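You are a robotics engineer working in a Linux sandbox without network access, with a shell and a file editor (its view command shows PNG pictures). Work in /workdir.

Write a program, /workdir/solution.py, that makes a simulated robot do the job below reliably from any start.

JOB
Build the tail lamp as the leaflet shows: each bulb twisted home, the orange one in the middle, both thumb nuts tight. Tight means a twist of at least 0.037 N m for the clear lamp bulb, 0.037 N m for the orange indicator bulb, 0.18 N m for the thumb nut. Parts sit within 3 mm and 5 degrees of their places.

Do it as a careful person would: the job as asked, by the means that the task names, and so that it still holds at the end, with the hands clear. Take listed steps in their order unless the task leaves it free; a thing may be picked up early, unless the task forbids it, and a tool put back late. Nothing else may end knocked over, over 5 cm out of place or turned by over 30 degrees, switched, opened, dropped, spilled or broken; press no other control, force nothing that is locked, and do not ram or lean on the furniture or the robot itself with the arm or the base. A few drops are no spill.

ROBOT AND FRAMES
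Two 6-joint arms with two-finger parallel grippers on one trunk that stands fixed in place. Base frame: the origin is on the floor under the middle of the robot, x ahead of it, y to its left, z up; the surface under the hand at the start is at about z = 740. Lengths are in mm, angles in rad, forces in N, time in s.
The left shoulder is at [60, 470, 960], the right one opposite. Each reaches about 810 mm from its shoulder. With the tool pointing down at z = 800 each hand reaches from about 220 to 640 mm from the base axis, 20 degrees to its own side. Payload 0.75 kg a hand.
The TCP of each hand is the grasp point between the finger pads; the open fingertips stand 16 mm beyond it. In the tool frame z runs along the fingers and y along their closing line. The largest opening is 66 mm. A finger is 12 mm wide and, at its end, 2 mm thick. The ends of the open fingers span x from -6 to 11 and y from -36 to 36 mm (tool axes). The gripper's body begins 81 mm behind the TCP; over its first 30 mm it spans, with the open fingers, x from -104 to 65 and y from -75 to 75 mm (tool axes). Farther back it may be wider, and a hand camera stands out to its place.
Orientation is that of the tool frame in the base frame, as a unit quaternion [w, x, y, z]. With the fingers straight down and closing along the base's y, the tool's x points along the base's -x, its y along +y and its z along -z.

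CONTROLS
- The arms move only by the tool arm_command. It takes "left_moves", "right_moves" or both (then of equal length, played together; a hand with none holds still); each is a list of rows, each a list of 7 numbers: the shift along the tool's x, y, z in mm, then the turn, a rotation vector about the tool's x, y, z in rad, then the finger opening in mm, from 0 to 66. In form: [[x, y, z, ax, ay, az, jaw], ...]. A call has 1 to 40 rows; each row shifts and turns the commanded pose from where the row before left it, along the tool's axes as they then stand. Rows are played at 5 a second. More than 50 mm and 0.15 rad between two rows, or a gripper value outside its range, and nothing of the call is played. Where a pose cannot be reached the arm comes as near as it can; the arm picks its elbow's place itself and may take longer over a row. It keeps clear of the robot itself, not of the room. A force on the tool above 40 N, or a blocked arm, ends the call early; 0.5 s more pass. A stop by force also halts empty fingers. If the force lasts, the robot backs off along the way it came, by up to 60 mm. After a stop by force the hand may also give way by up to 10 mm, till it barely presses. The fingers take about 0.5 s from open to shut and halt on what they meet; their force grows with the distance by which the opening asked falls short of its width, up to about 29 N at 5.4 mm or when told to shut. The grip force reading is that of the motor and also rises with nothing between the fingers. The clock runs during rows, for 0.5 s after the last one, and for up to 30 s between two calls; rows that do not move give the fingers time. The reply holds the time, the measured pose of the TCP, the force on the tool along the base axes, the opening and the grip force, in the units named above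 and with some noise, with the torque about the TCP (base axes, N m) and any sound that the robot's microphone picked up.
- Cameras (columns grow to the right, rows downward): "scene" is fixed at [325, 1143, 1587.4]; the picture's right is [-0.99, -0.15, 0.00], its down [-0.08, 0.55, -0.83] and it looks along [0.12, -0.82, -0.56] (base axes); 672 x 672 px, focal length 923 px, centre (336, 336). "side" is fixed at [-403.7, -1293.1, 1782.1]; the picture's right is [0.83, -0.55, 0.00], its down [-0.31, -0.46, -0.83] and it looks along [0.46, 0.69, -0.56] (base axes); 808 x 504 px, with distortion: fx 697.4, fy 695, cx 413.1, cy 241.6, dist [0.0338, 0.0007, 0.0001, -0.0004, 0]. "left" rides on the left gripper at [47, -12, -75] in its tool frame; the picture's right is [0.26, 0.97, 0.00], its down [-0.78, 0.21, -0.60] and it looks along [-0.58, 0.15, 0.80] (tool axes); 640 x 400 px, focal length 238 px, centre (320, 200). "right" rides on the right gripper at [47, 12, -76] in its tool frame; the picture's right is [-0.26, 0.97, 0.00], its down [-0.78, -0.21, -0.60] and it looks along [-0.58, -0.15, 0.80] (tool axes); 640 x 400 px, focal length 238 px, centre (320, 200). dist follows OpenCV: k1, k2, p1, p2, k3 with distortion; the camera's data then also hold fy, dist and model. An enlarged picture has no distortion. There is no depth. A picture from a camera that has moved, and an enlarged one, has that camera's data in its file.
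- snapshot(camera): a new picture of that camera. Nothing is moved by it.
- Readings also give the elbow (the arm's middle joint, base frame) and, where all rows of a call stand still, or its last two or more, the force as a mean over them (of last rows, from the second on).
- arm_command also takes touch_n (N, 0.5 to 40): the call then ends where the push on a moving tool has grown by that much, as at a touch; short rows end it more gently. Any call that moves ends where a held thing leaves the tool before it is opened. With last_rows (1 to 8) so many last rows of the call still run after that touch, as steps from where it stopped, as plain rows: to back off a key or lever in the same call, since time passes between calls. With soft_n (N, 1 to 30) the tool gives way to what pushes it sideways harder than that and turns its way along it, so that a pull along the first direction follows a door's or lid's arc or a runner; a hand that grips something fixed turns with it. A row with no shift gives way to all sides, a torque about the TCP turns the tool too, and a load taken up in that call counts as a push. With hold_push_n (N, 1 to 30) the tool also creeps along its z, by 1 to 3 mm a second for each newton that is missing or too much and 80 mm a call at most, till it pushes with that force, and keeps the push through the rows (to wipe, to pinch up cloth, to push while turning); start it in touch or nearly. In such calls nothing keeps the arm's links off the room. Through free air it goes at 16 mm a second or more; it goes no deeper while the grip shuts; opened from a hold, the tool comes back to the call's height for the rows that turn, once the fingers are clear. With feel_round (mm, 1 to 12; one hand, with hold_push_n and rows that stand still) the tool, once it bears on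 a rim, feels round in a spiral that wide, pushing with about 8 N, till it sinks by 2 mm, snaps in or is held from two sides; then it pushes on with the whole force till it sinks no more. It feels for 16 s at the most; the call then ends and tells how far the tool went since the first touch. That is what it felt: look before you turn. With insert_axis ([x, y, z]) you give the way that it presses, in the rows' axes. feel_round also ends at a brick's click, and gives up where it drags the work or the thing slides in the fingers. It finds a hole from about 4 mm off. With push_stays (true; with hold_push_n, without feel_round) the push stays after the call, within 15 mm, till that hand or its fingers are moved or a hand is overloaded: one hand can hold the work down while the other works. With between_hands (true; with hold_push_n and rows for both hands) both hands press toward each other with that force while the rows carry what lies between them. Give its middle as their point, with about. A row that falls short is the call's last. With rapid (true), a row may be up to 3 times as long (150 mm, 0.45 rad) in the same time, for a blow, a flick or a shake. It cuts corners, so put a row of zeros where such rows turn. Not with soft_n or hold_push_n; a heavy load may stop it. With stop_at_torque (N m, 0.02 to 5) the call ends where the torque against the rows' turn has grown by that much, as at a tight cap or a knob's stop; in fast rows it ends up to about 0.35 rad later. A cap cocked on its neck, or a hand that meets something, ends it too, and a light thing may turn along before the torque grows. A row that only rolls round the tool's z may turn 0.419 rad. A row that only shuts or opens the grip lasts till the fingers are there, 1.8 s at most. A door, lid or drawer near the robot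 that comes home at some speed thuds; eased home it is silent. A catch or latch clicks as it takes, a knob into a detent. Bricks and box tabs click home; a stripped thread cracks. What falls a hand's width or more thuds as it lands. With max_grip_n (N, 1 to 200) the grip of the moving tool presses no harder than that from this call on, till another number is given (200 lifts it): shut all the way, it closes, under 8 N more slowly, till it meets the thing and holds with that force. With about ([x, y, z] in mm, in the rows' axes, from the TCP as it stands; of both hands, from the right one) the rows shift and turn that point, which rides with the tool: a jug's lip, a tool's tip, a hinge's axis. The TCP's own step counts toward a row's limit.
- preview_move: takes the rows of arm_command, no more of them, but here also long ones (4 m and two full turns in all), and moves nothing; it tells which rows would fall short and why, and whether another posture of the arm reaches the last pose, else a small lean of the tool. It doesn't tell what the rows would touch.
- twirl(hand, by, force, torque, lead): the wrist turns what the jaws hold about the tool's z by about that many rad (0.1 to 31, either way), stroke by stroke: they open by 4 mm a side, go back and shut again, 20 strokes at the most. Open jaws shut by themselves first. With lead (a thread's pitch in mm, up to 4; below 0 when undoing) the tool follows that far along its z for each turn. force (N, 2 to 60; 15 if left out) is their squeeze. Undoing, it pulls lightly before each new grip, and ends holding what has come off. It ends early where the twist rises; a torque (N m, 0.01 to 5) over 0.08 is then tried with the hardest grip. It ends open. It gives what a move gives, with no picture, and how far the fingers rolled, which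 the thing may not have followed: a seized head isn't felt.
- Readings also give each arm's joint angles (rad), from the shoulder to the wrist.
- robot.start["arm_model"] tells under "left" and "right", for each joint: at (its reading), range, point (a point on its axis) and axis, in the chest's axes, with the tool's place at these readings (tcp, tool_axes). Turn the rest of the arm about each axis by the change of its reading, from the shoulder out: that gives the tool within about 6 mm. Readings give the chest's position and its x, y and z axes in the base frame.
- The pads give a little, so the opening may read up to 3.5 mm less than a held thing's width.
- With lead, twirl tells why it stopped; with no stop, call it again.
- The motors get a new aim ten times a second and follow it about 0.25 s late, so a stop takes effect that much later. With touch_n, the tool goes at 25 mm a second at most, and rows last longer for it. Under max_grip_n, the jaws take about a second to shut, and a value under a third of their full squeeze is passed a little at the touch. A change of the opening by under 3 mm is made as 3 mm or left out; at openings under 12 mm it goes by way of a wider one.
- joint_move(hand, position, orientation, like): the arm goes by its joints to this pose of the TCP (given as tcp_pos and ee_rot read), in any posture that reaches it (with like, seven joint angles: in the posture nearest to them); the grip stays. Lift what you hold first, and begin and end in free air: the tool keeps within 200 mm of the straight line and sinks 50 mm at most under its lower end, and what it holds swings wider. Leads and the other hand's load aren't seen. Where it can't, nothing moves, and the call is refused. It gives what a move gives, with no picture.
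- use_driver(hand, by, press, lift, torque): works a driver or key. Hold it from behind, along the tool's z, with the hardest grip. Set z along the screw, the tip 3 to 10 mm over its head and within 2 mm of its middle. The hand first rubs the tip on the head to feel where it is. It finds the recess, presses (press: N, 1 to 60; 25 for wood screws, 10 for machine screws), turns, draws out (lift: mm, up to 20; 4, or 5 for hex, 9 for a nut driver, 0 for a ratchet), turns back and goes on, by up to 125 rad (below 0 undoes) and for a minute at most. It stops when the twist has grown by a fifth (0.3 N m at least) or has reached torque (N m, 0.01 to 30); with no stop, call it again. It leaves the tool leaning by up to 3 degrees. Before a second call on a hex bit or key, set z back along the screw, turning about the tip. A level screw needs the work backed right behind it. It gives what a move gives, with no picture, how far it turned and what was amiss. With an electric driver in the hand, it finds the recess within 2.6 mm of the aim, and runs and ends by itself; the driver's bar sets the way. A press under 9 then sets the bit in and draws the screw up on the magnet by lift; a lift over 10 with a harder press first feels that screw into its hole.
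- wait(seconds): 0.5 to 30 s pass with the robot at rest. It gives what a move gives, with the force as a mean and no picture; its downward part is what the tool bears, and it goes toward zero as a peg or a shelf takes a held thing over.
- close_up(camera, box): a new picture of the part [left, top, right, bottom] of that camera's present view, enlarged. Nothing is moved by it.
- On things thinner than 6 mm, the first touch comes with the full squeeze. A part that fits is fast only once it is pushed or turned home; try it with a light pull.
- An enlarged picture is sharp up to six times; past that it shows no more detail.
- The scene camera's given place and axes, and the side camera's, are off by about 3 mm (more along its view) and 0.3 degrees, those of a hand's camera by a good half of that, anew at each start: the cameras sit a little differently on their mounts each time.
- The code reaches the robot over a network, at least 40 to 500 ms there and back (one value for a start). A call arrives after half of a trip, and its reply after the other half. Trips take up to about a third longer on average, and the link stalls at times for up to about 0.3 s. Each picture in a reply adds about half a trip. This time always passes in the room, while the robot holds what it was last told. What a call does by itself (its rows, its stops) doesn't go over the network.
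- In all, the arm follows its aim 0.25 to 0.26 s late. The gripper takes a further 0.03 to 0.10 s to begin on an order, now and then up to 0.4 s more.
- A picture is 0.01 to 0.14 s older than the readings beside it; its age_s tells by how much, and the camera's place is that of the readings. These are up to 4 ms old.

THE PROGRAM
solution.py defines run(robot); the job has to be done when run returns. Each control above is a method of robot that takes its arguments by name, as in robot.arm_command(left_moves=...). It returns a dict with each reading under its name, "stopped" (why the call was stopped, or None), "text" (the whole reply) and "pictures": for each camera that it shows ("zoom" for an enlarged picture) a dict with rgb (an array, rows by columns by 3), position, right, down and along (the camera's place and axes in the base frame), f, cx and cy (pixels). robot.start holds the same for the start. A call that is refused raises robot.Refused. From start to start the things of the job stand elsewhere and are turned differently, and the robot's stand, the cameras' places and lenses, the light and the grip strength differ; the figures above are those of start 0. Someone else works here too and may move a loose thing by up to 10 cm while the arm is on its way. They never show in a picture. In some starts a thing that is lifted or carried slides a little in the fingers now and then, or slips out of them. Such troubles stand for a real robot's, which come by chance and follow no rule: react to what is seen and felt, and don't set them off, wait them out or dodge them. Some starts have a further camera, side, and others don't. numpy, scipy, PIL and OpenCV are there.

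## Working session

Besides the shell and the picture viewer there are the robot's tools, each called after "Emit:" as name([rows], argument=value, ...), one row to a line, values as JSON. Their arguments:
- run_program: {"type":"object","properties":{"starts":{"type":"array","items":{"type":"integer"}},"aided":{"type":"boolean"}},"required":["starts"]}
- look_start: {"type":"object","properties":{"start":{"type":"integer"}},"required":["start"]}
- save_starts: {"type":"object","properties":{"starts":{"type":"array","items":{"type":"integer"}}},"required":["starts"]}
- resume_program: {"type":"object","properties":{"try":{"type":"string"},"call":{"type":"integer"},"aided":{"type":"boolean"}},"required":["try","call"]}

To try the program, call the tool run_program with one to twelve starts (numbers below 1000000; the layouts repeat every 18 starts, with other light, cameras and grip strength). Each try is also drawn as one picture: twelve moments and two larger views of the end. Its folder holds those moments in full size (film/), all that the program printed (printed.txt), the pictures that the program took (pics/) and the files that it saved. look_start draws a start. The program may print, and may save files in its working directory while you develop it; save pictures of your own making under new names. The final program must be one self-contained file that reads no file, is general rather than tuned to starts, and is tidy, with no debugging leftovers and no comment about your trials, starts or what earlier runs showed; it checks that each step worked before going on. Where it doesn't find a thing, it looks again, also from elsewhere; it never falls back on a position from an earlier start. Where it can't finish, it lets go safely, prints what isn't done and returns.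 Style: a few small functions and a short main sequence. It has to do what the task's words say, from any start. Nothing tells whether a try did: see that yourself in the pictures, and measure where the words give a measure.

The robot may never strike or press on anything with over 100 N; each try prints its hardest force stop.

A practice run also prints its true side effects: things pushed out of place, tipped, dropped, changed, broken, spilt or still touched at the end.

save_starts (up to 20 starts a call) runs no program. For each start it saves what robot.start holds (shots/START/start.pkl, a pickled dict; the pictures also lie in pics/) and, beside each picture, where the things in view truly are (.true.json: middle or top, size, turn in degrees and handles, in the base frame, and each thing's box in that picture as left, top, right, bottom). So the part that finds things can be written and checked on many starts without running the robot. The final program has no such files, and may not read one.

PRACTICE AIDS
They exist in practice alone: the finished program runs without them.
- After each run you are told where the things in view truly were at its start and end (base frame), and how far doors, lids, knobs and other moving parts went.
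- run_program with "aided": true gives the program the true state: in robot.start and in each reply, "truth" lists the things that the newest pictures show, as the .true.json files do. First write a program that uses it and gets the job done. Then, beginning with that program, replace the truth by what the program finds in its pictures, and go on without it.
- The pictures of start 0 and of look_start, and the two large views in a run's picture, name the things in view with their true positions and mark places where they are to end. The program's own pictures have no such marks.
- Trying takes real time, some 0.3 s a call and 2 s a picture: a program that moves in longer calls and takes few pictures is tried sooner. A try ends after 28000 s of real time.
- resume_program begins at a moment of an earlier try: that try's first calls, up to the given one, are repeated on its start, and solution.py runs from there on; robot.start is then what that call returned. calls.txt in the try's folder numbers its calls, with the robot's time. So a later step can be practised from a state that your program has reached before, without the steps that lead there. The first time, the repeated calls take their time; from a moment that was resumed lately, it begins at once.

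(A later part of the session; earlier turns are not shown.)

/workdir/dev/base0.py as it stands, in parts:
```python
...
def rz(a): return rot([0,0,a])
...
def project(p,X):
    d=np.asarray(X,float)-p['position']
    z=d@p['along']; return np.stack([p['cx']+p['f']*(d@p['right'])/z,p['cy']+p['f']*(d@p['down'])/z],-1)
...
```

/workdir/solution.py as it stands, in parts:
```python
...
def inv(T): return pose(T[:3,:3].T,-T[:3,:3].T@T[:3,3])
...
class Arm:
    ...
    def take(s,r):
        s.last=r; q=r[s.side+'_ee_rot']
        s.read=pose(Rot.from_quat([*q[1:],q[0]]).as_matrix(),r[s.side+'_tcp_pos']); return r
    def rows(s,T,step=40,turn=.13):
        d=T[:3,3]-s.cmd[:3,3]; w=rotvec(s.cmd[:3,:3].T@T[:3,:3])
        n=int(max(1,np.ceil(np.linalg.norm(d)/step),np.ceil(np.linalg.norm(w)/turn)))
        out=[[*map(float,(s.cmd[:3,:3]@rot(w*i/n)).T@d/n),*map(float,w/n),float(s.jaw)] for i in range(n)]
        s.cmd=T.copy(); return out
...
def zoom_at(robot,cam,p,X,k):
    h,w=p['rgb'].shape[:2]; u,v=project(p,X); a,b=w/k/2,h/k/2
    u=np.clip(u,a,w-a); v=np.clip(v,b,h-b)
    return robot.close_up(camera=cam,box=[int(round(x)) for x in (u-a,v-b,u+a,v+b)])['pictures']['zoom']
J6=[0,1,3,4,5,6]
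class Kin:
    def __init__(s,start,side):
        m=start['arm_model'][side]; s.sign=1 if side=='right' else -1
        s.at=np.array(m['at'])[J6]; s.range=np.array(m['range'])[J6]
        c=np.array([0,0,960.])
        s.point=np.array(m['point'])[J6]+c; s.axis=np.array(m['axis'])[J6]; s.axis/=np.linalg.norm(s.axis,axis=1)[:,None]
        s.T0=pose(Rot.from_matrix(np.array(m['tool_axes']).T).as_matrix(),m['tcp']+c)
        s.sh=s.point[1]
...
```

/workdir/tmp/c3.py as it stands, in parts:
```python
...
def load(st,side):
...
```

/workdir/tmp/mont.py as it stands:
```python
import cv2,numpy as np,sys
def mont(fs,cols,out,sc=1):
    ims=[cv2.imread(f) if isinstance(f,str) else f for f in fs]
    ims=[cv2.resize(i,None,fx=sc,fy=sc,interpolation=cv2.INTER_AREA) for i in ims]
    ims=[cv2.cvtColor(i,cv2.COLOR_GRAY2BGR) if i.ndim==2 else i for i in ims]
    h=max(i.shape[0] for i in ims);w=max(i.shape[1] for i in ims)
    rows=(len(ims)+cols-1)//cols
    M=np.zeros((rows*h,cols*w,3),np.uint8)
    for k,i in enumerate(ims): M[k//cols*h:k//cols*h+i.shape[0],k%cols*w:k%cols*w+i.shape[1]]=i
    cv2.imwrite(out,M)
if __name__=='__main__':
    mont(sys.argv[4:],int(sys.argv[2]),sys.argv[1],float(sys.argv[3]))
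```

View /workdir/tmp/m.png

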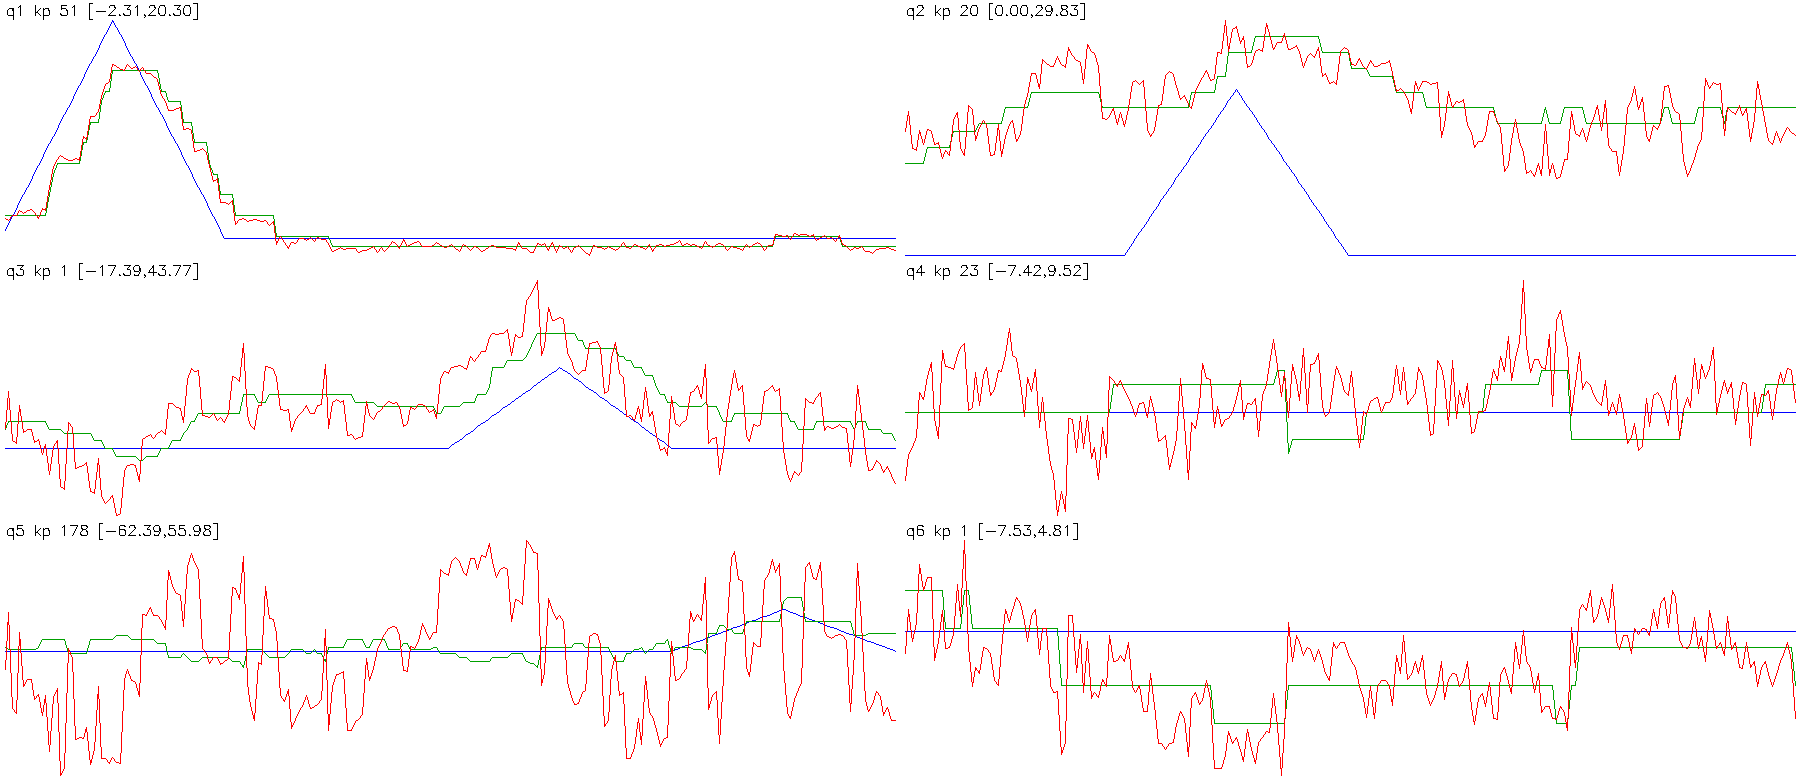

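```bash
cd /workdir
python3 - <<'E'
import sys; sys.path[:0]=['dev','tmp']
from vis0 import *
from mont import mont
o=pickle.load(open('runs/004_start18/geo.pkl','rb')); o4=pickle.load(open('runs/004_start4/geo.pkl','rb'))
ims=[]
for oo,cam,name in [(o,'scene','red lens'),(o,'scene','orange lens'),(o4,'scene','orange lens'),(o,'scene','clear lens'),(o4,'side','orange lens'),(o4,'side','red lens'),(o4,'scene','orange indicator bulb'),(o4,'scene','thumb nut')]:
    k=[k for k in oo if k[:2]==(cam,name)]
    if not k: continue
    k=k[0]; p=oo[k]; t=oo['truth'][k[2]]; c=np.array(t['centre']); u=project(p,c); s=p['f']/np.linalg.norm(c-p['position'])*(60 if 'lens' in name else 36)
    im=p['rgb'][:,:,::-1].copy()
    if 'lens' in name: cv2.arrowedLine(im,tuple(map(int,u-s*.7)),tuple(map(int,project(p,c+rz(np.radians(t['yaw']))@[15,0,0])-s*.7)),(255,0,0),1)
    ims.append(cv2.resize(cv2.getRectSubPix(im,(int(2*s),int(2*s)),tuple(map(float,u))),(450,450),interpolation=cv2.INTER_CUBIC))
mont(ims,4,'tmp/m.png')
E
```

```text
(no output)
```

View /workdir/tmp/m.png

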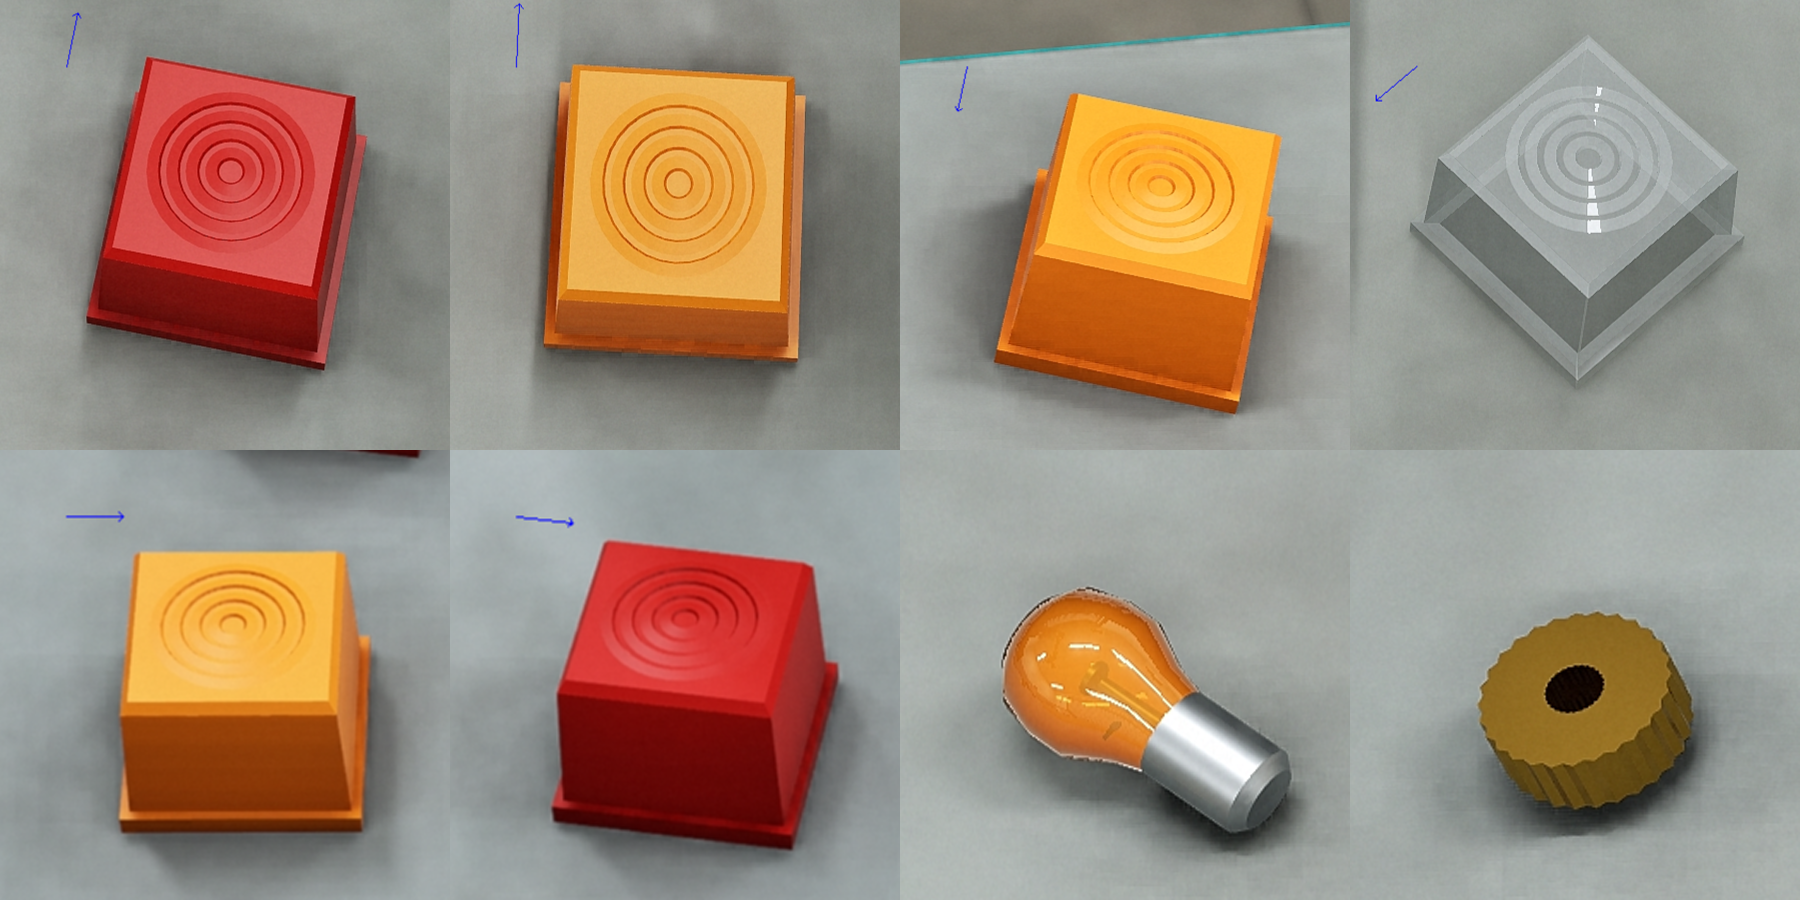

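```bash
cd /workdir; mkdir -p src; cat > src/a_geom.py <<'E'
"""Builds the tail lamp: bulbs, lenses, bezel and thumb nuts, in the leaflet's order.

Poses are 4 x 4 matrices in the base frame; lengths are in mm and angles in rad.
"""
import itertools

import cv2
import numpy as np
from scipy import fft
from scipy.spatial.transform import Rotation

TABLE = 740.0
X, Y, Z = np.eye(3)
DOWN = np.diag([-1.0, 1.0, -1.0, 1.0])
DEG = np.pi / 180


class Trouble(Exception):
    """A step did not work out; the message says what was seen or felt."""


# ---------------------------------------------------------------- geometry

def unit(v):
    return v / np.maximum(np.linalg.norm(v, axis=-1, keepdims=True), 1e-12)


def pose(rotation, position):
    T = np.eye(4)
    T[:3, :3], T[:3, 3] = rotation, position
    return T


def shift(x, y, z):
    return pose(np.eye(3), (x, y, z))


def turn(vector):
    return pose(cv2.Rodrigues(np.asarray(vector, float))[0], 0)


def twist(step):
    """The pose that a shift and a rotation vector, six numbers, stand for."""
    return shift(*step[:3]) @ turn(step[3:])


def untwist(T):
    return np.r_[T[:3, 3], Rotation.from_matrix(T[:3, :3]).as_rotvec()]


def inverse(T):
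    return pose(T[:3, :3].T, -T[:3, :3].T @ T[:3, 3])


def apply(T, points):
    return np.asarray(points, float) @ T[:3, :3].T + T[:3, 3]


def flat(x, y, yaw, height=0.0):
    """The pose of a thing that stands level, at a height above the table."""
    return shift(x, y, TABLE + height) @ turn(Z * yaw)


def yaw_of(T):
    return np.arctan2(T[1, 0], T[0, 0])


def angle_between(a, b):
    return np.arctan2(np.linalg.norm(np.cross(a, b)), np.dot(a, b))


def swing(a, b):
    """The shortest turn that takes the direction a to the direction b."""
    return turn(unit(np.cross(a, b)) * angle_between(a, b))


def gap(A, B):
    """Level distance between two poses."""
    return np.linalg.norm(A[:2, 3] - B[:2, 3])


E
cat > src/b_shapes.py <<'E'
# ---------------------------------------------------------------- the parts' shapes

PITCH = 67.8
DECK = 20.0
POCKET_FLOOR = 15.0
STUD_X = 135.0
STUD_TOP = 46.0
BEZEL_TOP = 8.3
LENS_TOP = 44.0
NUT_TOP = 16.0
GLASS_RADIUS = 13.2
BULB_FOOT = 35.0
BULB_LEAN = 80 * DEG


def square(half, x=0.0):
    return np.array([[x - half, -half], [x + half, -half], [x + half, half], [x - half, half]])


def circle(radius, x=0.0, sides=24):
    t = np.arange(sides) * 2 * np.pi / sides
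    return np.c_[np.cos(t), np.sin(t)] * radius / np.cos(np.pi / sides) + [x, 0]


def mirrored(quarter):
    q = np.array(quarter, float)
    return np.r_[q, q[::-1] * [-1, 1], -q, q[::-1] * [1, -1]]


def rim(polygon, z, facing=0, step=4.0):
    """Edge samples along a level polygon: point, tangent and the normals of the two faces.

    With facing +1 or -1 it is a wall's upper or lower edge, which counts only where it is
    part of the outline; with 0 it is a line that shows from everywhere.
    """
    samples = []
    for a, b in zip(polygon, np.roll(polygon, -1, axis=0)):
        along = unit(np.r_[b - a, 0])
        wall = np.cross(along, Z)
        count = max(1, int(np.linalg.norm(b - a) / step))
        for t in (np.arange(count) + 0.5) / count:
            samples.append([[*(a + t * (b - a)), z], along, wall, facing * Z if facing else -wall / 2])
    return np.array(samples)


def walls(polygon, low, high):
    return np.r_[rim(polygon, high, 1), rim(polygon, low, -1)]


class Faceted:
    """A shape that is given by its edges."""

    def __init__(self, *edges, dark=False):
        self.edges, self.dark = np.concatenate(edges), dark

    def outline(self, eye):
        """The edge points that show from the eye, and their outward normals."""
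        point, along, face_a, face_b = self.edges.transpose(1, 0, 2)
        ray = eye - point
        shows = (np.sum(face_a * ray, 1) > 0) != (np.sum(face_b * ray, 1) > 0)
        normal = unit(np.cross(along, ray))
        normal *= np.sign(np.sum(normal * (face_a + face_b), 1))[:, None]
        return point[shows], normal[shows]


class Turned:
    """A round shape that is given by its profile: heights and radii."""
    dark = False

    def __init__(self, profile):
        profile = np.array(profile, float)
        length = np.r_[0, np.cumsum(np.linalg.norm(np.diff(profile, axis=0), axis=1))]
        z, r = (np.interp(np.arange(0.5, length[-1], 1.2), length, c) for c in profile.T)
        t = np.arange(60)[None] * np.pi / 30 + np.arange(len(z))[:, None] * 0.04
        ring = np.stack([np.cos(t), np.sin(t), 0 * t], -1)
        self.points = (ring * r[:, None, None] + Z * z[:, None, None]).reshape(-1, 3)
        self.normals = unit(ring * np.gradient(z)[:, None, None]
                            - Z * np.gradient(r)[:, None, None]).reshape(-1, 3)

    def outline(self, eye):
        shows = np.abs(np.sum(self.normals * unit(eye - self.points), 1)) < 0.05
        return self.points[shows], self.normals[shows]


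HOUSING_PLAN = mirrored([[151, 21.1], [102, 38.1]])
BEZEL_PLAN = mirrored([[151, 21.1], [126.3, 21.1], [101.7, 38.1]])
POCKETS = [square(32.3, k * PITCH)[::-1] for k in (-1, 0, 1)]
WINDOWS = [square(29.3, k * PITCH)[::-1] for k in (-1, 0, 1)]
EYELETS = [circle(4.7, k * STUD_X, 12)[::-1] for k in (-1, 1)]

HOUSING = Faceted(walls(HOUSING_PLAN, 0, DECK), *(walls(p, POCKET_FLOOR, DECK) for p in POCKETS), dark=True)
BEZEL = Faceted(*(walls(p, 0, BEZEL_TOP) for p in [BEZEL_PLAN, *WINDOWS, *EYELETS]), dark=True)
NUT = Faceted(rim(circle(13.6, sides=36), NUT_TOP), rim(circle(4.0)[::-1], NUT_TOP))
LENS = Faceted(rim(square(27.8), 41, step=3), rim(square(25.6), LENS_TOP, step=3))
BULB = Turned([[-BULB_FOOT, 5.5], [-33, 7.6], [-16, 7.6], [-13, 8.1], [-10, 9.8]]
              + [[GLASS_RADIUS * np.sin(a), GLASS_RADIUS * np.cos(a)] for a in np.arange(-25, 91, 5) * DEG])


E
cat > src/c_vision.py <<'E'
# ---------------------------------------------------------------- pictures

def sample(image, uv):
    uv = np.atleast_3d(uv).astype(np.float32) if uv.ndim == 3 else uv[:, None].astype(np.float32)
    return cv2.remap(image, uv[..., 0], uv[..., 1], cv2.INTER_LINEAR, borderMode=cv2.BORDER_CONSTANT)


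def stated_camera(picture):
    axes = np.stack([picture["right"], picture["down"], picture["along"]], 1)
    return pose(Rotation.from_matrix(axes).as_matrix(), picture["position"])


class View:
    """A picture with the pose of its camera and a mask of the pixels that can be used."""

    def __init__(self, picture, camera):
        self.camera, self.f = camera, picture["f"]
        self.centre = np.array([picture["cx"], picture["cy"]]) - 0.5
        self.image = cv2.GaussianBlur(picture["rgb"].astype(np.float32), (0, 0), 1.0)
        self.free = np.zeros(self.image.shape[:2], np.float32)
        self.free[3:-3, 3:-3] = 1
        steps = (self.image[:, 1:] - self.image[:, :-1])[self.image[:, 1:, 1] > 60]
        self.grain = 0.15 + np.median(np.sqrt(np.mean(steps ** 2, -1))) if len(steps) else 1.0

    def project(self, points):
        local = apply(inverse(self.camera), points)
        return local[..., :2] / np.maximum(local[..., 2:], 1.0) * self.f + self.centre

    def hide(self, points, margin=3):
        """Masks the picture of a convex thing."""
        hull = cv2.convexHull(np.clip(self.project(points), -2e4, 2e4).astype(np.int32))
        cv2.fillConvexPoly(self.free, hull, 0)
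        cv2.polylines(self.free, [hull], True, 0, 2 * margin + 1)

    def colours(self, points):
        """The colours of those of the points that are in view."""
        uv = self.project(points)
        return sample(self.image, uv)[:, 0][sample(self.free, uv)[:, 0] > 0.9]


def seek_edges(view, shape, T, reach):
    """Looks for an edge within reach (mm) of each point of the shape's outline at the pose T.

    Gives the edges' offsets in pixels, the change of these with a twist of T, the range
    that was searched in pixels, and how clear each edge is, from 0 to 1.
    """
    to_camera = inverse(view.camera) @ T
    point, normal = shape.outline(inverse(to_camera)[:3, 3])
    local = apply(to_camera, point)
    depth = np.maximum(local[:, 2], 1.0)
    across = unit((normal @ to_camera[:3, :3].T)[:, :2])
    span = np.maximum(reach * view.f / depth, 1.5)
    offsets = np.linspace(-1, 1, 41) * span[:, None]
    uv = view.project(apply(T, point))[:, None] + offsets[..., None] * across[:, None]
    seen = (sample(view.free, uv).min(1) > 0.9) & (depth > 20)
    rise = sample(view.image, uv + across[:, None] / 2) - sample(view.image, uv - across[:, None] / 2)
    rise = (rise.mean(2) if shape.dark else np.sqrt(np.mean(rise ** 2, 2))) / view.grain
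    before, at, after = rise[:, :-2], rise[:, 1:-1], rise[:, 2:]
    merit = np.sqrt(np.maximum(at, 0)) * (at >= before) * (at > after) * (1 - 0.5 * np.linspace(-1, 1, 39) ** 2)
    best = np.arange(len(point)), merit.argmax(1)
    bend = np.minimum((before - 2 * at + after)[best], -1e-6)
    offset = offsets[:, 1:-1][best] + np.clip((before - after)[best] / bend / 2, -1, 1) * span / 20
    clear = np.clip((at[best] - 2) / 3, 0, 1) * (merit[best] > 0)
    pull = np.c_[across, -np.sum(across * local[:, :2], 1) / depth] * (view.f / depth)[:, None] @ to_camera[:3, :3]
    return offset[seen], np.c_[pull, np.cross(point, pull)][seen], span[seen], clear[seen]


class Fit:
    """A shape's pose, moved from a guess on to the edges in some views.

    slack holds how far the guess may be off, for each of the six parts of a twist.
    """

    def __init__(self, shape, views, guess, slack, reaches=(4, 3, 2, 1.2, 0.8)):
        self.pose, prior = guess, np.diag(np.array(slack, float) ** -2)
        for reach in reaches:
            found = [seek_edges(view, shape, self.pose, reach) for view in views]
            offset, change, span, clear = map(np.concatenate, zip(*found))
            strayed, step = untwist(inverse(guess) @ self.pose), np.zeros(6)
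            for width in (1, 0.6, 0.35, 0.25):
                miss = (offset - change @ step) / span
                weight = clear / (1 + (miss / width) ** 2) ** 2 * (2 / span) ** 2
                self.information = change.T @ (change * weight[:, None])
                step = np.linalg.solve(self.information + prior, change.T @ (weight * offset) - prior @ strayed)
            self.pose = self.pose @ twist(step)
        self.support = np.sum(clear * (np.abs(miss) < 0.5))
        self.quality = self.support / (len(miss) + 5)


E
cat > src/d_arm.py <<'E'
# ---------------------------------------------------------------- the arms

UPPER_ARM, FOREARM, HAND = 305.85, 300.0, 199.8
OPEN = 66.0

# From the shoulder to the TCP: the part of a twist that each link moves along, its nominal
# length, the joint that turns it, and how far the real arm may differ.
LINKS = [(0, 0, None, 8), (1, 0, None, 8), (2, 0, None, 5), (3, 0, None, .005), (4, 0, None, .005),
         (5, 0, 0, .03), (0, 0, None, 1.5), (4, 0, 1, .01), (2, UPPER_ARM, None, 1.5),
         (3, 0, None, .002), (5, 0, None, .002), (4, 0, 2, .01), (2, FOREARM, None, 1.5),
         (1, 0, None, 1), (5, 0, 3, .07), (0, 0, None, .5), (4, 0, 4, .05), (1, 0, None, .5),
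         (3, 0, None, .002), (5, 0, 5, .07), (2, HAND, None, .2)]
DOUBT = np.r_[[link[3] for link in LINKS], 1.5, 1.5, 2.5, .003, .003, .003]
JOINT_LINKS = [i for i, link in enumerate(LINKS) if link[2] is not None]
JOINT_LOW = np.array([-2.6, -1.5, 0.22, -2.2, 0.2, -2.95])
JOINT_HIGH = np.array([2.6, 1.39, 2.8, 2.2, 2.1, 2.95])


def chain(shoulder, joints, errors):
    """The TCP's pose, and the pose of each link on the way to it."""
    T, links = shift(*shoulder), []
    for (part, length, joint, _), error in zip(LINKS, errors):
        amount = length + error + (0 if joint is None else joints[joint])
        T = T @ (shift(*np.eye(3)[part] * amount) if part < 3 else turn(np.eye(3)[part - 3] * amount))
        links.append(T)
    return T, links


def link_twists(links, T):
    """How the pose T, in its own axes, moves with each link."""
    local = inverse(T) @ np.array(links)
    part = np.array([link[0] for link in LINKS])
    axis = local[np.arange(len(links)), :3, part % 3]
    turning = (part >= 3)[:, None]
    return np.c_[np.where(turning, np.cross(local[:, :3, 3], axis), axis), axis * turning].T


def nominal_joints(shoulder, T):
    """Joint angles for a pose, elbow up; a pose that is too far away gives a straight elbow."""
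    wrist = T[:3, 3] - HAND * T[:3, 2] - shoulder
    far = np.clip(np.linalg.norm(wrist), 20, UPPER_ARM + FOREARM - 0.01)
    waist = np.arctan2(wrist[1], wrist[0])
    upper = (np.arctan2(np.hypot(*wrist[:2]), wrist[2])
             - np.arccos((UPPER_ARM ** 2 + far ** 2 - FOREARM ** 2) / (2 * UPPER_ARM * far)))
    elbow = np.arccos((far ** 2 - UPPER_ARM ** 2 - FOREARM ** 2) / (2 * UPPER_ARM * FOREARM))
    M = (turn(Z * waist) @ turn(Y * (upper + elbow))).T @ T
    return np.array([waist, upper, elbow, np.arctan2(M[1, 2], M[0, 2]),
                     np.arccos(np.clip(M[2, 2], -1, 1)), np.arctan2(M[2, 1], -M[2, 0])])


def finger_corners(jaw, side):
    sections = (((-4, 10), 17, 3), ((-27, 29), -38, 19), ((-20, 29), -55, 19))
    return np.array([[x, side * (jaw / 2 + y), z] for xs, z, thick in sections for x in xs for y in (0, thick)])


class Arm:
    """One arm. Its methods take and give true poses; `errors` links them to the readings."""

    def __init__(self, robot, side):
        self.robot, self.side = robot, side
        self.outward = 1 if side == "left" else -1
        self.shoulder = np.add(robot.start["chest position"], robot.start["arm_model"][side]["point"][1])
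        self.errors = np.zeros(len(DOUBT))
        self.jaw = OPEN
        self.note(robot.start)
        self.aim = self.reading
        self.mount = inverse(self.reading) @ stated_camera(robot.start["pictures"][side])

    def note(self, reply):
        w, x, y, z = reply[self.side + "_ee_rot"]
        self.reading = pose(Rotation.from_quat([x, y, z, w]).as_matrix(), reply[self.side + "_tcp_pos"])
        self.width, self.reply = reply[self.side + "_width"], reply

    def true(self, reading):
        return chain(self.shoulder, nominal_joints(self.shoulder, reading), self.errors)[0]

    def as_read(self, T):
        """The reading at which the TCP is truly at T."""
        reading = T
        for _ in range(4):
            joints = nominal_joints(self.shoulder, reading)
            there, links = chain(self.shoulder, joints, self.errors)
            J = link_twists(links, there)[:, JOINT_LINKS] * np.repeat([1, HAND], 3)[:, None]
            miss = untwist(inverse(there) @ T) * np.repeat([1, HAND], 3)
            joints = joints + np.linalg.solve(J.T @ J + 30 * np.eye(6), J.T @ miss)
            reading = chain(self.shoulder, joints, 0 * self.errors)[0]
        return reading

    @property
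    def tcp(self):
        return self.true(self.reading)

    @property
    def eye(self):
        """The hand camera's true pose in the tool frame."""
        return self.mount @ twist(self.errors[-6:])

    def joints(self, T):
        """Nearly the joint readings at the true pose T."""
        return nominal_joints(self.shoulder + self.errors[:3], T) - self.errors[JOINT_LINKS]

    def reaches(self, T):
        joints = self.joints(T)
        return bool(np.all(joints > JOINT_LOW) and np.all(joints < JOINT_HIGH))

    def rows_to(self, aim, step=40.0):
        """Rows that take the commanded pose straight to a new one."""
        move = untwist(inverse(self.aim) @ aim)
        count = int(max(np.linalg.norm(move[:3]) / step, np.linalg.norm(move[3:]) / 0.14)) + 1
        self.aim = aim
        return [[*map(float, move[:3] @ turn(move[3:] * i / count)[:3, :3] / count),
                 *map(float, move[3:] / count), float(self.jaw)] for i in range(count)]

    def still(self, count):
        return [[0, 0, 0, 0, 0, 0, float(self.jaw)]] * count

    def play(self, rows, **options):
        """Plays rows and tells why they were stopped, if they were."""
        for first in range(0, len(rows), 40):
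            self.note(self.robot.arm_command(**{self.side + "_moves": rows[first:first + 40]}, **options))
            if self.reply["stopped"]:
                self.aim = self.reading
                break
        return self.reply["stopped"]

    def look(self, at=None, zoom=1.0):
        """A view from the hand camera, enlarged round a point, with the fingers masked."""
        if zoom == 1:
            picture = self.robot.snapshot(camera=self.side)["pictures"][self.side]
        else:
            whole = View(self.robot.start["pictures"][self.side], self.tcp @ self.eye)
            picture = enlarged(self.robot, self.side, whole, at, zoom)
        self.reading = stated_camera(picture) @ inverse(self.mount)
        view = View(picture, self.tcp @ self.eye)
        for side in (-1, 1):
            view.hide(apply(self.tcp, finger_corners(self.width, side)), int(3 * zoom))
        return view


def enlarged(robot, camera, whole, at, zoom):
    size = np.array(whole.free.shape[::-1])
    half = size / zoom / 2
    middle = np.clip(whole.project(at), half, size - half)
    box = [int(round(v)) for v in (*(middle - half), *(middle + half))]
    return robot.close_up(camera=camera, box=box)["pictures"]["zoom"]


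def adjust(arm, sightings, housing, slack):
    """Sets the arm's errors so that its sightings of the housing agree.

    Gives the housing's pose, which may move by slack, and how badly each sighting fits.
    """
    prior = np.diag(np.r_[DOUBT, slack, slack, slack / 200] ** -2.0)
    state = np.r_[arm.errors, 0, 0, 0]
    for tolerance in (1e4, 300, 30, 10, 10):
        arm.errors, placed = state[:-3], housing @ twist([*state[-3:-1], 0, 0, 0, state[-1]])
        A, b, misfits = prior.copy(), -prior @ state, []
        for joints, seen, information in sightings:
            tcp, links = chain(arm.shoulder, joints, arm.errors)
            found = tcp @ arm.eye @ seen
            by_mount = [untwist(inverse(seen) @ twist(e) @ seen) * 1e4 for e in np.eye(6) * 1e-4]
            J = np.c_[link_twists(links, found), np.transpose(by_mount), -np.eye(6)[:, [0, 1, 5]]]
            miss = untwist(inverse(found) @ placed)
            W = np.linalg.inv(np.linalg.inv(information + 1e-6 * np.eye(6)) + np.diag([.15] * 3 + [.001] * 3) ** 2)
            misfits.append(miss @ W @ miss)
            W = W / (1 + misfits[-1] / tolerance)
            A, b = A + J.T @ W @ J, b + J.T @ W @ miss
        state = state + np.linalg.solve(A, b)
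    return placed, np.array(misfits)


E
cat > dev/mk.sh <<'E'
#!/bin/bash
# usage: mk.sh [extra files]; builds solution.py from src + extras
cd /workdir; cat src/*.py > dev/lib.py; cat dev/lib.py "$@" > solution.py
E
chmod +x dev/mk.sh; cat src/*.py > dev/lib.py
cat > tmp/c6.py <<'E'
import sys,pickle,time; sys.path[:0]=['dev','tmp']
from lib import *
import lib
np.set_printoptions(precision=2,suppress=True,linewidth=190)
class R: pass
for st in (4,2,28):
    o=pickle.load(open(f'tmp/cal{st}.pkl','rb'))
    for side in ('left','right'):
        r=R(); r.start=pickle.load(open(f'shots/{st%18}/start.pkl','rb')); a=Arm(r,side); S=[]; Q=[]
        for s in o['shots']:
            if s['side']!=side or s['n']<60: continue
            p=s['pic']; v=View(p,np.eye(4)); v.free=p['free']
            f=Fit(HOUSING,[v],s['T'],[20]*3+[.2]*3); Q.append(f.quality)
            S.append((nominal_joints(a.shoulder,stated_camera(p)@inverse(a.mount)),f.pose,f.information))
        for sub in (S,S[::4],S[1::4]):
            a.errors*=0; t=time.time(); H,m=adjust(a,sub,o['H'],5); H,m=adjust(a,sub,o['H'],5)
            e=np.array([untwist(inverse(H)@chain(a.shoulder,q,a.errors)[0]@a.eye@T) for q,T,_ in S])
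            print(st,side,len(sub),np.percentile(m,[50,100]),np.median(np.abs(e),0)*1.48*[1,1,1,57,57,57],a.eye[:3,3],np.percentile(Q,[0,10,50]) if sub is S else '')
            if sub is S: print('   ',(a.errors/DOUBT))
E
python3 tmp/c6.py
```

```text
4 left 45 [ 3.86 12.45] [0.19 0.34 0.42 0.29 0.21 0.08] [ 47.6  -13.02 -77.42] [0.83 0.91 0.96]
    [-0.16 -0.22 -0.22  1.16  0.79 -0.77 -1.13 -0.18 -0.07 -0.16  0.15 -0.08 -0.14 -0.1   1.    0.25 -0.22  0.22  0.16 -0.95 -0.07 -0.4   0.52 -0.37  0.04  0.29  0.22]
4 left 12 [2.47 7.11] [0.23 0.27 0.52 0.3  0.25 0.08] [ 47.4  -13.09 -77.24] 
4 left 11 [ 3.13 15.22] [0.23 0.32 0.39 0.28 0.19 0.07] [ 47.7  -13.15 -77.44] 
4 right 45 [ 4.07 23.23] [0.19 0.26 0.4  0.34 0.18 0.07] [ 46.36   9.88 -74.58] [0.81 0.86 0.95]
    [ 0.43  0.34 -0.09 -0.69 -0.71 -0.37 -0.29  0.04 -0.56  0.4  -0.68  0.39 -0.38 -0.37  0.45 -0.35  0.48 -0.18 -0.19  0.21  0.06 -0.86 -0.47  0.4  -0.32 -0.25 -0.08]
4 right 12 [ 3.16 13.52] [0.25 0.28 0.4  0.36 0.21 0.09] [ 46.22   9.98 -74.52] 
4 right 11 [1.77 9.37] [0.23 0.37 0.36 0.33 0.15 0.09] [ 46.42   9.86 -74.23] 
2 left 45 [   6.95 1166.14] [0.35 0.47 0.57 0.41 0.17 0.12] [ 47.2  -13.25 -75.95] [0.85 0.91 0.96]
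    [ 0.6  -0.64 -0.03  0.8   0.49 -0.36 -1.1   0.17  0.09  0.31  0.23  0.29 -0.21 -1.21  1.14 -1.81  0.76  0.3   0.96  0.    0.02 -0.19 -0.29 -0.04 -0.69  0.36  0.29]
2 left 12 [ 4.67 65.36] [0.3  0.5  0.6  0.42 0.15 0.11] [ 47.26 -13.37 -75.84] 
2 left 11 [ 13.27 434.32] [0.69 1.16 0.69 0.49 0.21 0.15] [ 47.25 -13.   -75.93] 
2 right 45 [ 2.77 10.25] [0.2  0.23 0.34 0.23 0.13 0.05] [ 49.07  13.86 -77.35] [0.84 0.94 0.96]
    [ 0.25  0.13 -0.21 -0.29  0.7  -0.22 -0.67 -0.26  0.01  0.49 -0.5  -0.13 -0.25 -0.95  0.06 -0.34  0.6   0.32 -0.38  0.15 -0.02 -0.21 -0.64 -1.16  0.43  0.3   0.26]
2 right 12 [2.65 5.52] [0.29 0.18 0.32 0.26 0.12 0.07] [ 48.96  13.9  -77.59] 
2 right 11 [1.94 4.33] [0.32 0.23 0.37 0.23 0.13 0.05] [ 48.98  13.84 -77.38] 
28 left 45 [ 3.15 11.19] [0.17 0.22 0.27 0.42 0.16 0.08] [ 47.05 -12.52 -77.24] [0.88 0.93 0.96]
    [-0.07 -0.46 -0.15  1.38  1.35 -0.26 -0.47 -0.46 -0.11 -0.22  0.29 -0.18 -0.17 -0.06  0.82 -0.24  0.19  0.28  0.14  0.55 -0.08  0.12  0.78 -0.3  -0.73 -0.44 -0.31]
28 left 12 [2.43 8.2 ] [0.29 0.17 0.31 0.42 0.18 0.06] [ 46.98 -12.76 -77.73] 
28 left 11 [1.82 5.59] [0.18 0.23 0.31 0.38 0.15 0.06] [ 47.   -12.57 -77.26] 
28 right 44 [ 5.92 42.9 ] [0.34 0.19 0.42 0.44 0.17 0.07] [ 46.77  10.79 -77.01] [0.85 0.9  0.96]
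    [ 0.61  0.42 -0.49 -0.48  0.33 -0.37 -0.79 -0.18 -0.39  0.63 -0.62 -0.39 -0.24 -1.29  0.22 -0.45  0.9   0.54 -0.05  0.23 -0.06 -0.56  0.36 -0.42  0.8   0.75  0.63]
28 right 11 [ 2.59 35.03] [0.25 0.25 0.42 0.51 0.17 0.07] [ 46.89  11.06 -77.15] 
28 right 11 [ 4.13 10.21] [0.32 0.25 0.4  0.42 0.16 0.07] [ 46.55  10.86 -77.21] 
```

```bash
cd /workdir; cat > tmp/o1.py <<'E'
import sys,pickle,time; sys.path[:0]=['dev','tmp']
from lib import *
from mont import mont
def ortho(p,z,s=2.5,x=(0,950),y=(-750,750)):
    v=View(p,stated_camera(p)); gx,gy=np.meshgrid(np.arange(x[1],x[0],-s),np.arange(y[1],y[0],-s),indexing='ij')
    im=sample(p['rgb'],v.project(np.stack([gx,gy,gx*0+z],-1)))[:,:,::-1].copy()
    for a in range(100,950,100): cv2.line(im,(0,int((x[1]-a)/s)),(im.shape[1],int((x[1]-a)/s)),(0,255,255) if a in(200,600) else (0,120,0))
    cv2.line(im,(int(y[1]/s),0),(int(y[1]/s),999),(0,120,0))
    return im
ims=[]
for st,z in [(4,833),(13,833),(5,833),(18,740),(1,740),(3,740),(12,740),(14,740),(16,740)]:
    s=pickle.load(open(f'shots/{st}/start.pkl','rb')); im=ortho(s['pictures']['scene'],z); cv2.putText(im,f'{st} z{z}',(5,20),0,.6,(0,0,255),2); ims.append(im)
mont(ims,3,'tmp/m.png')
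E
python3 tmp/o1.py
```

```text
(no output)
```

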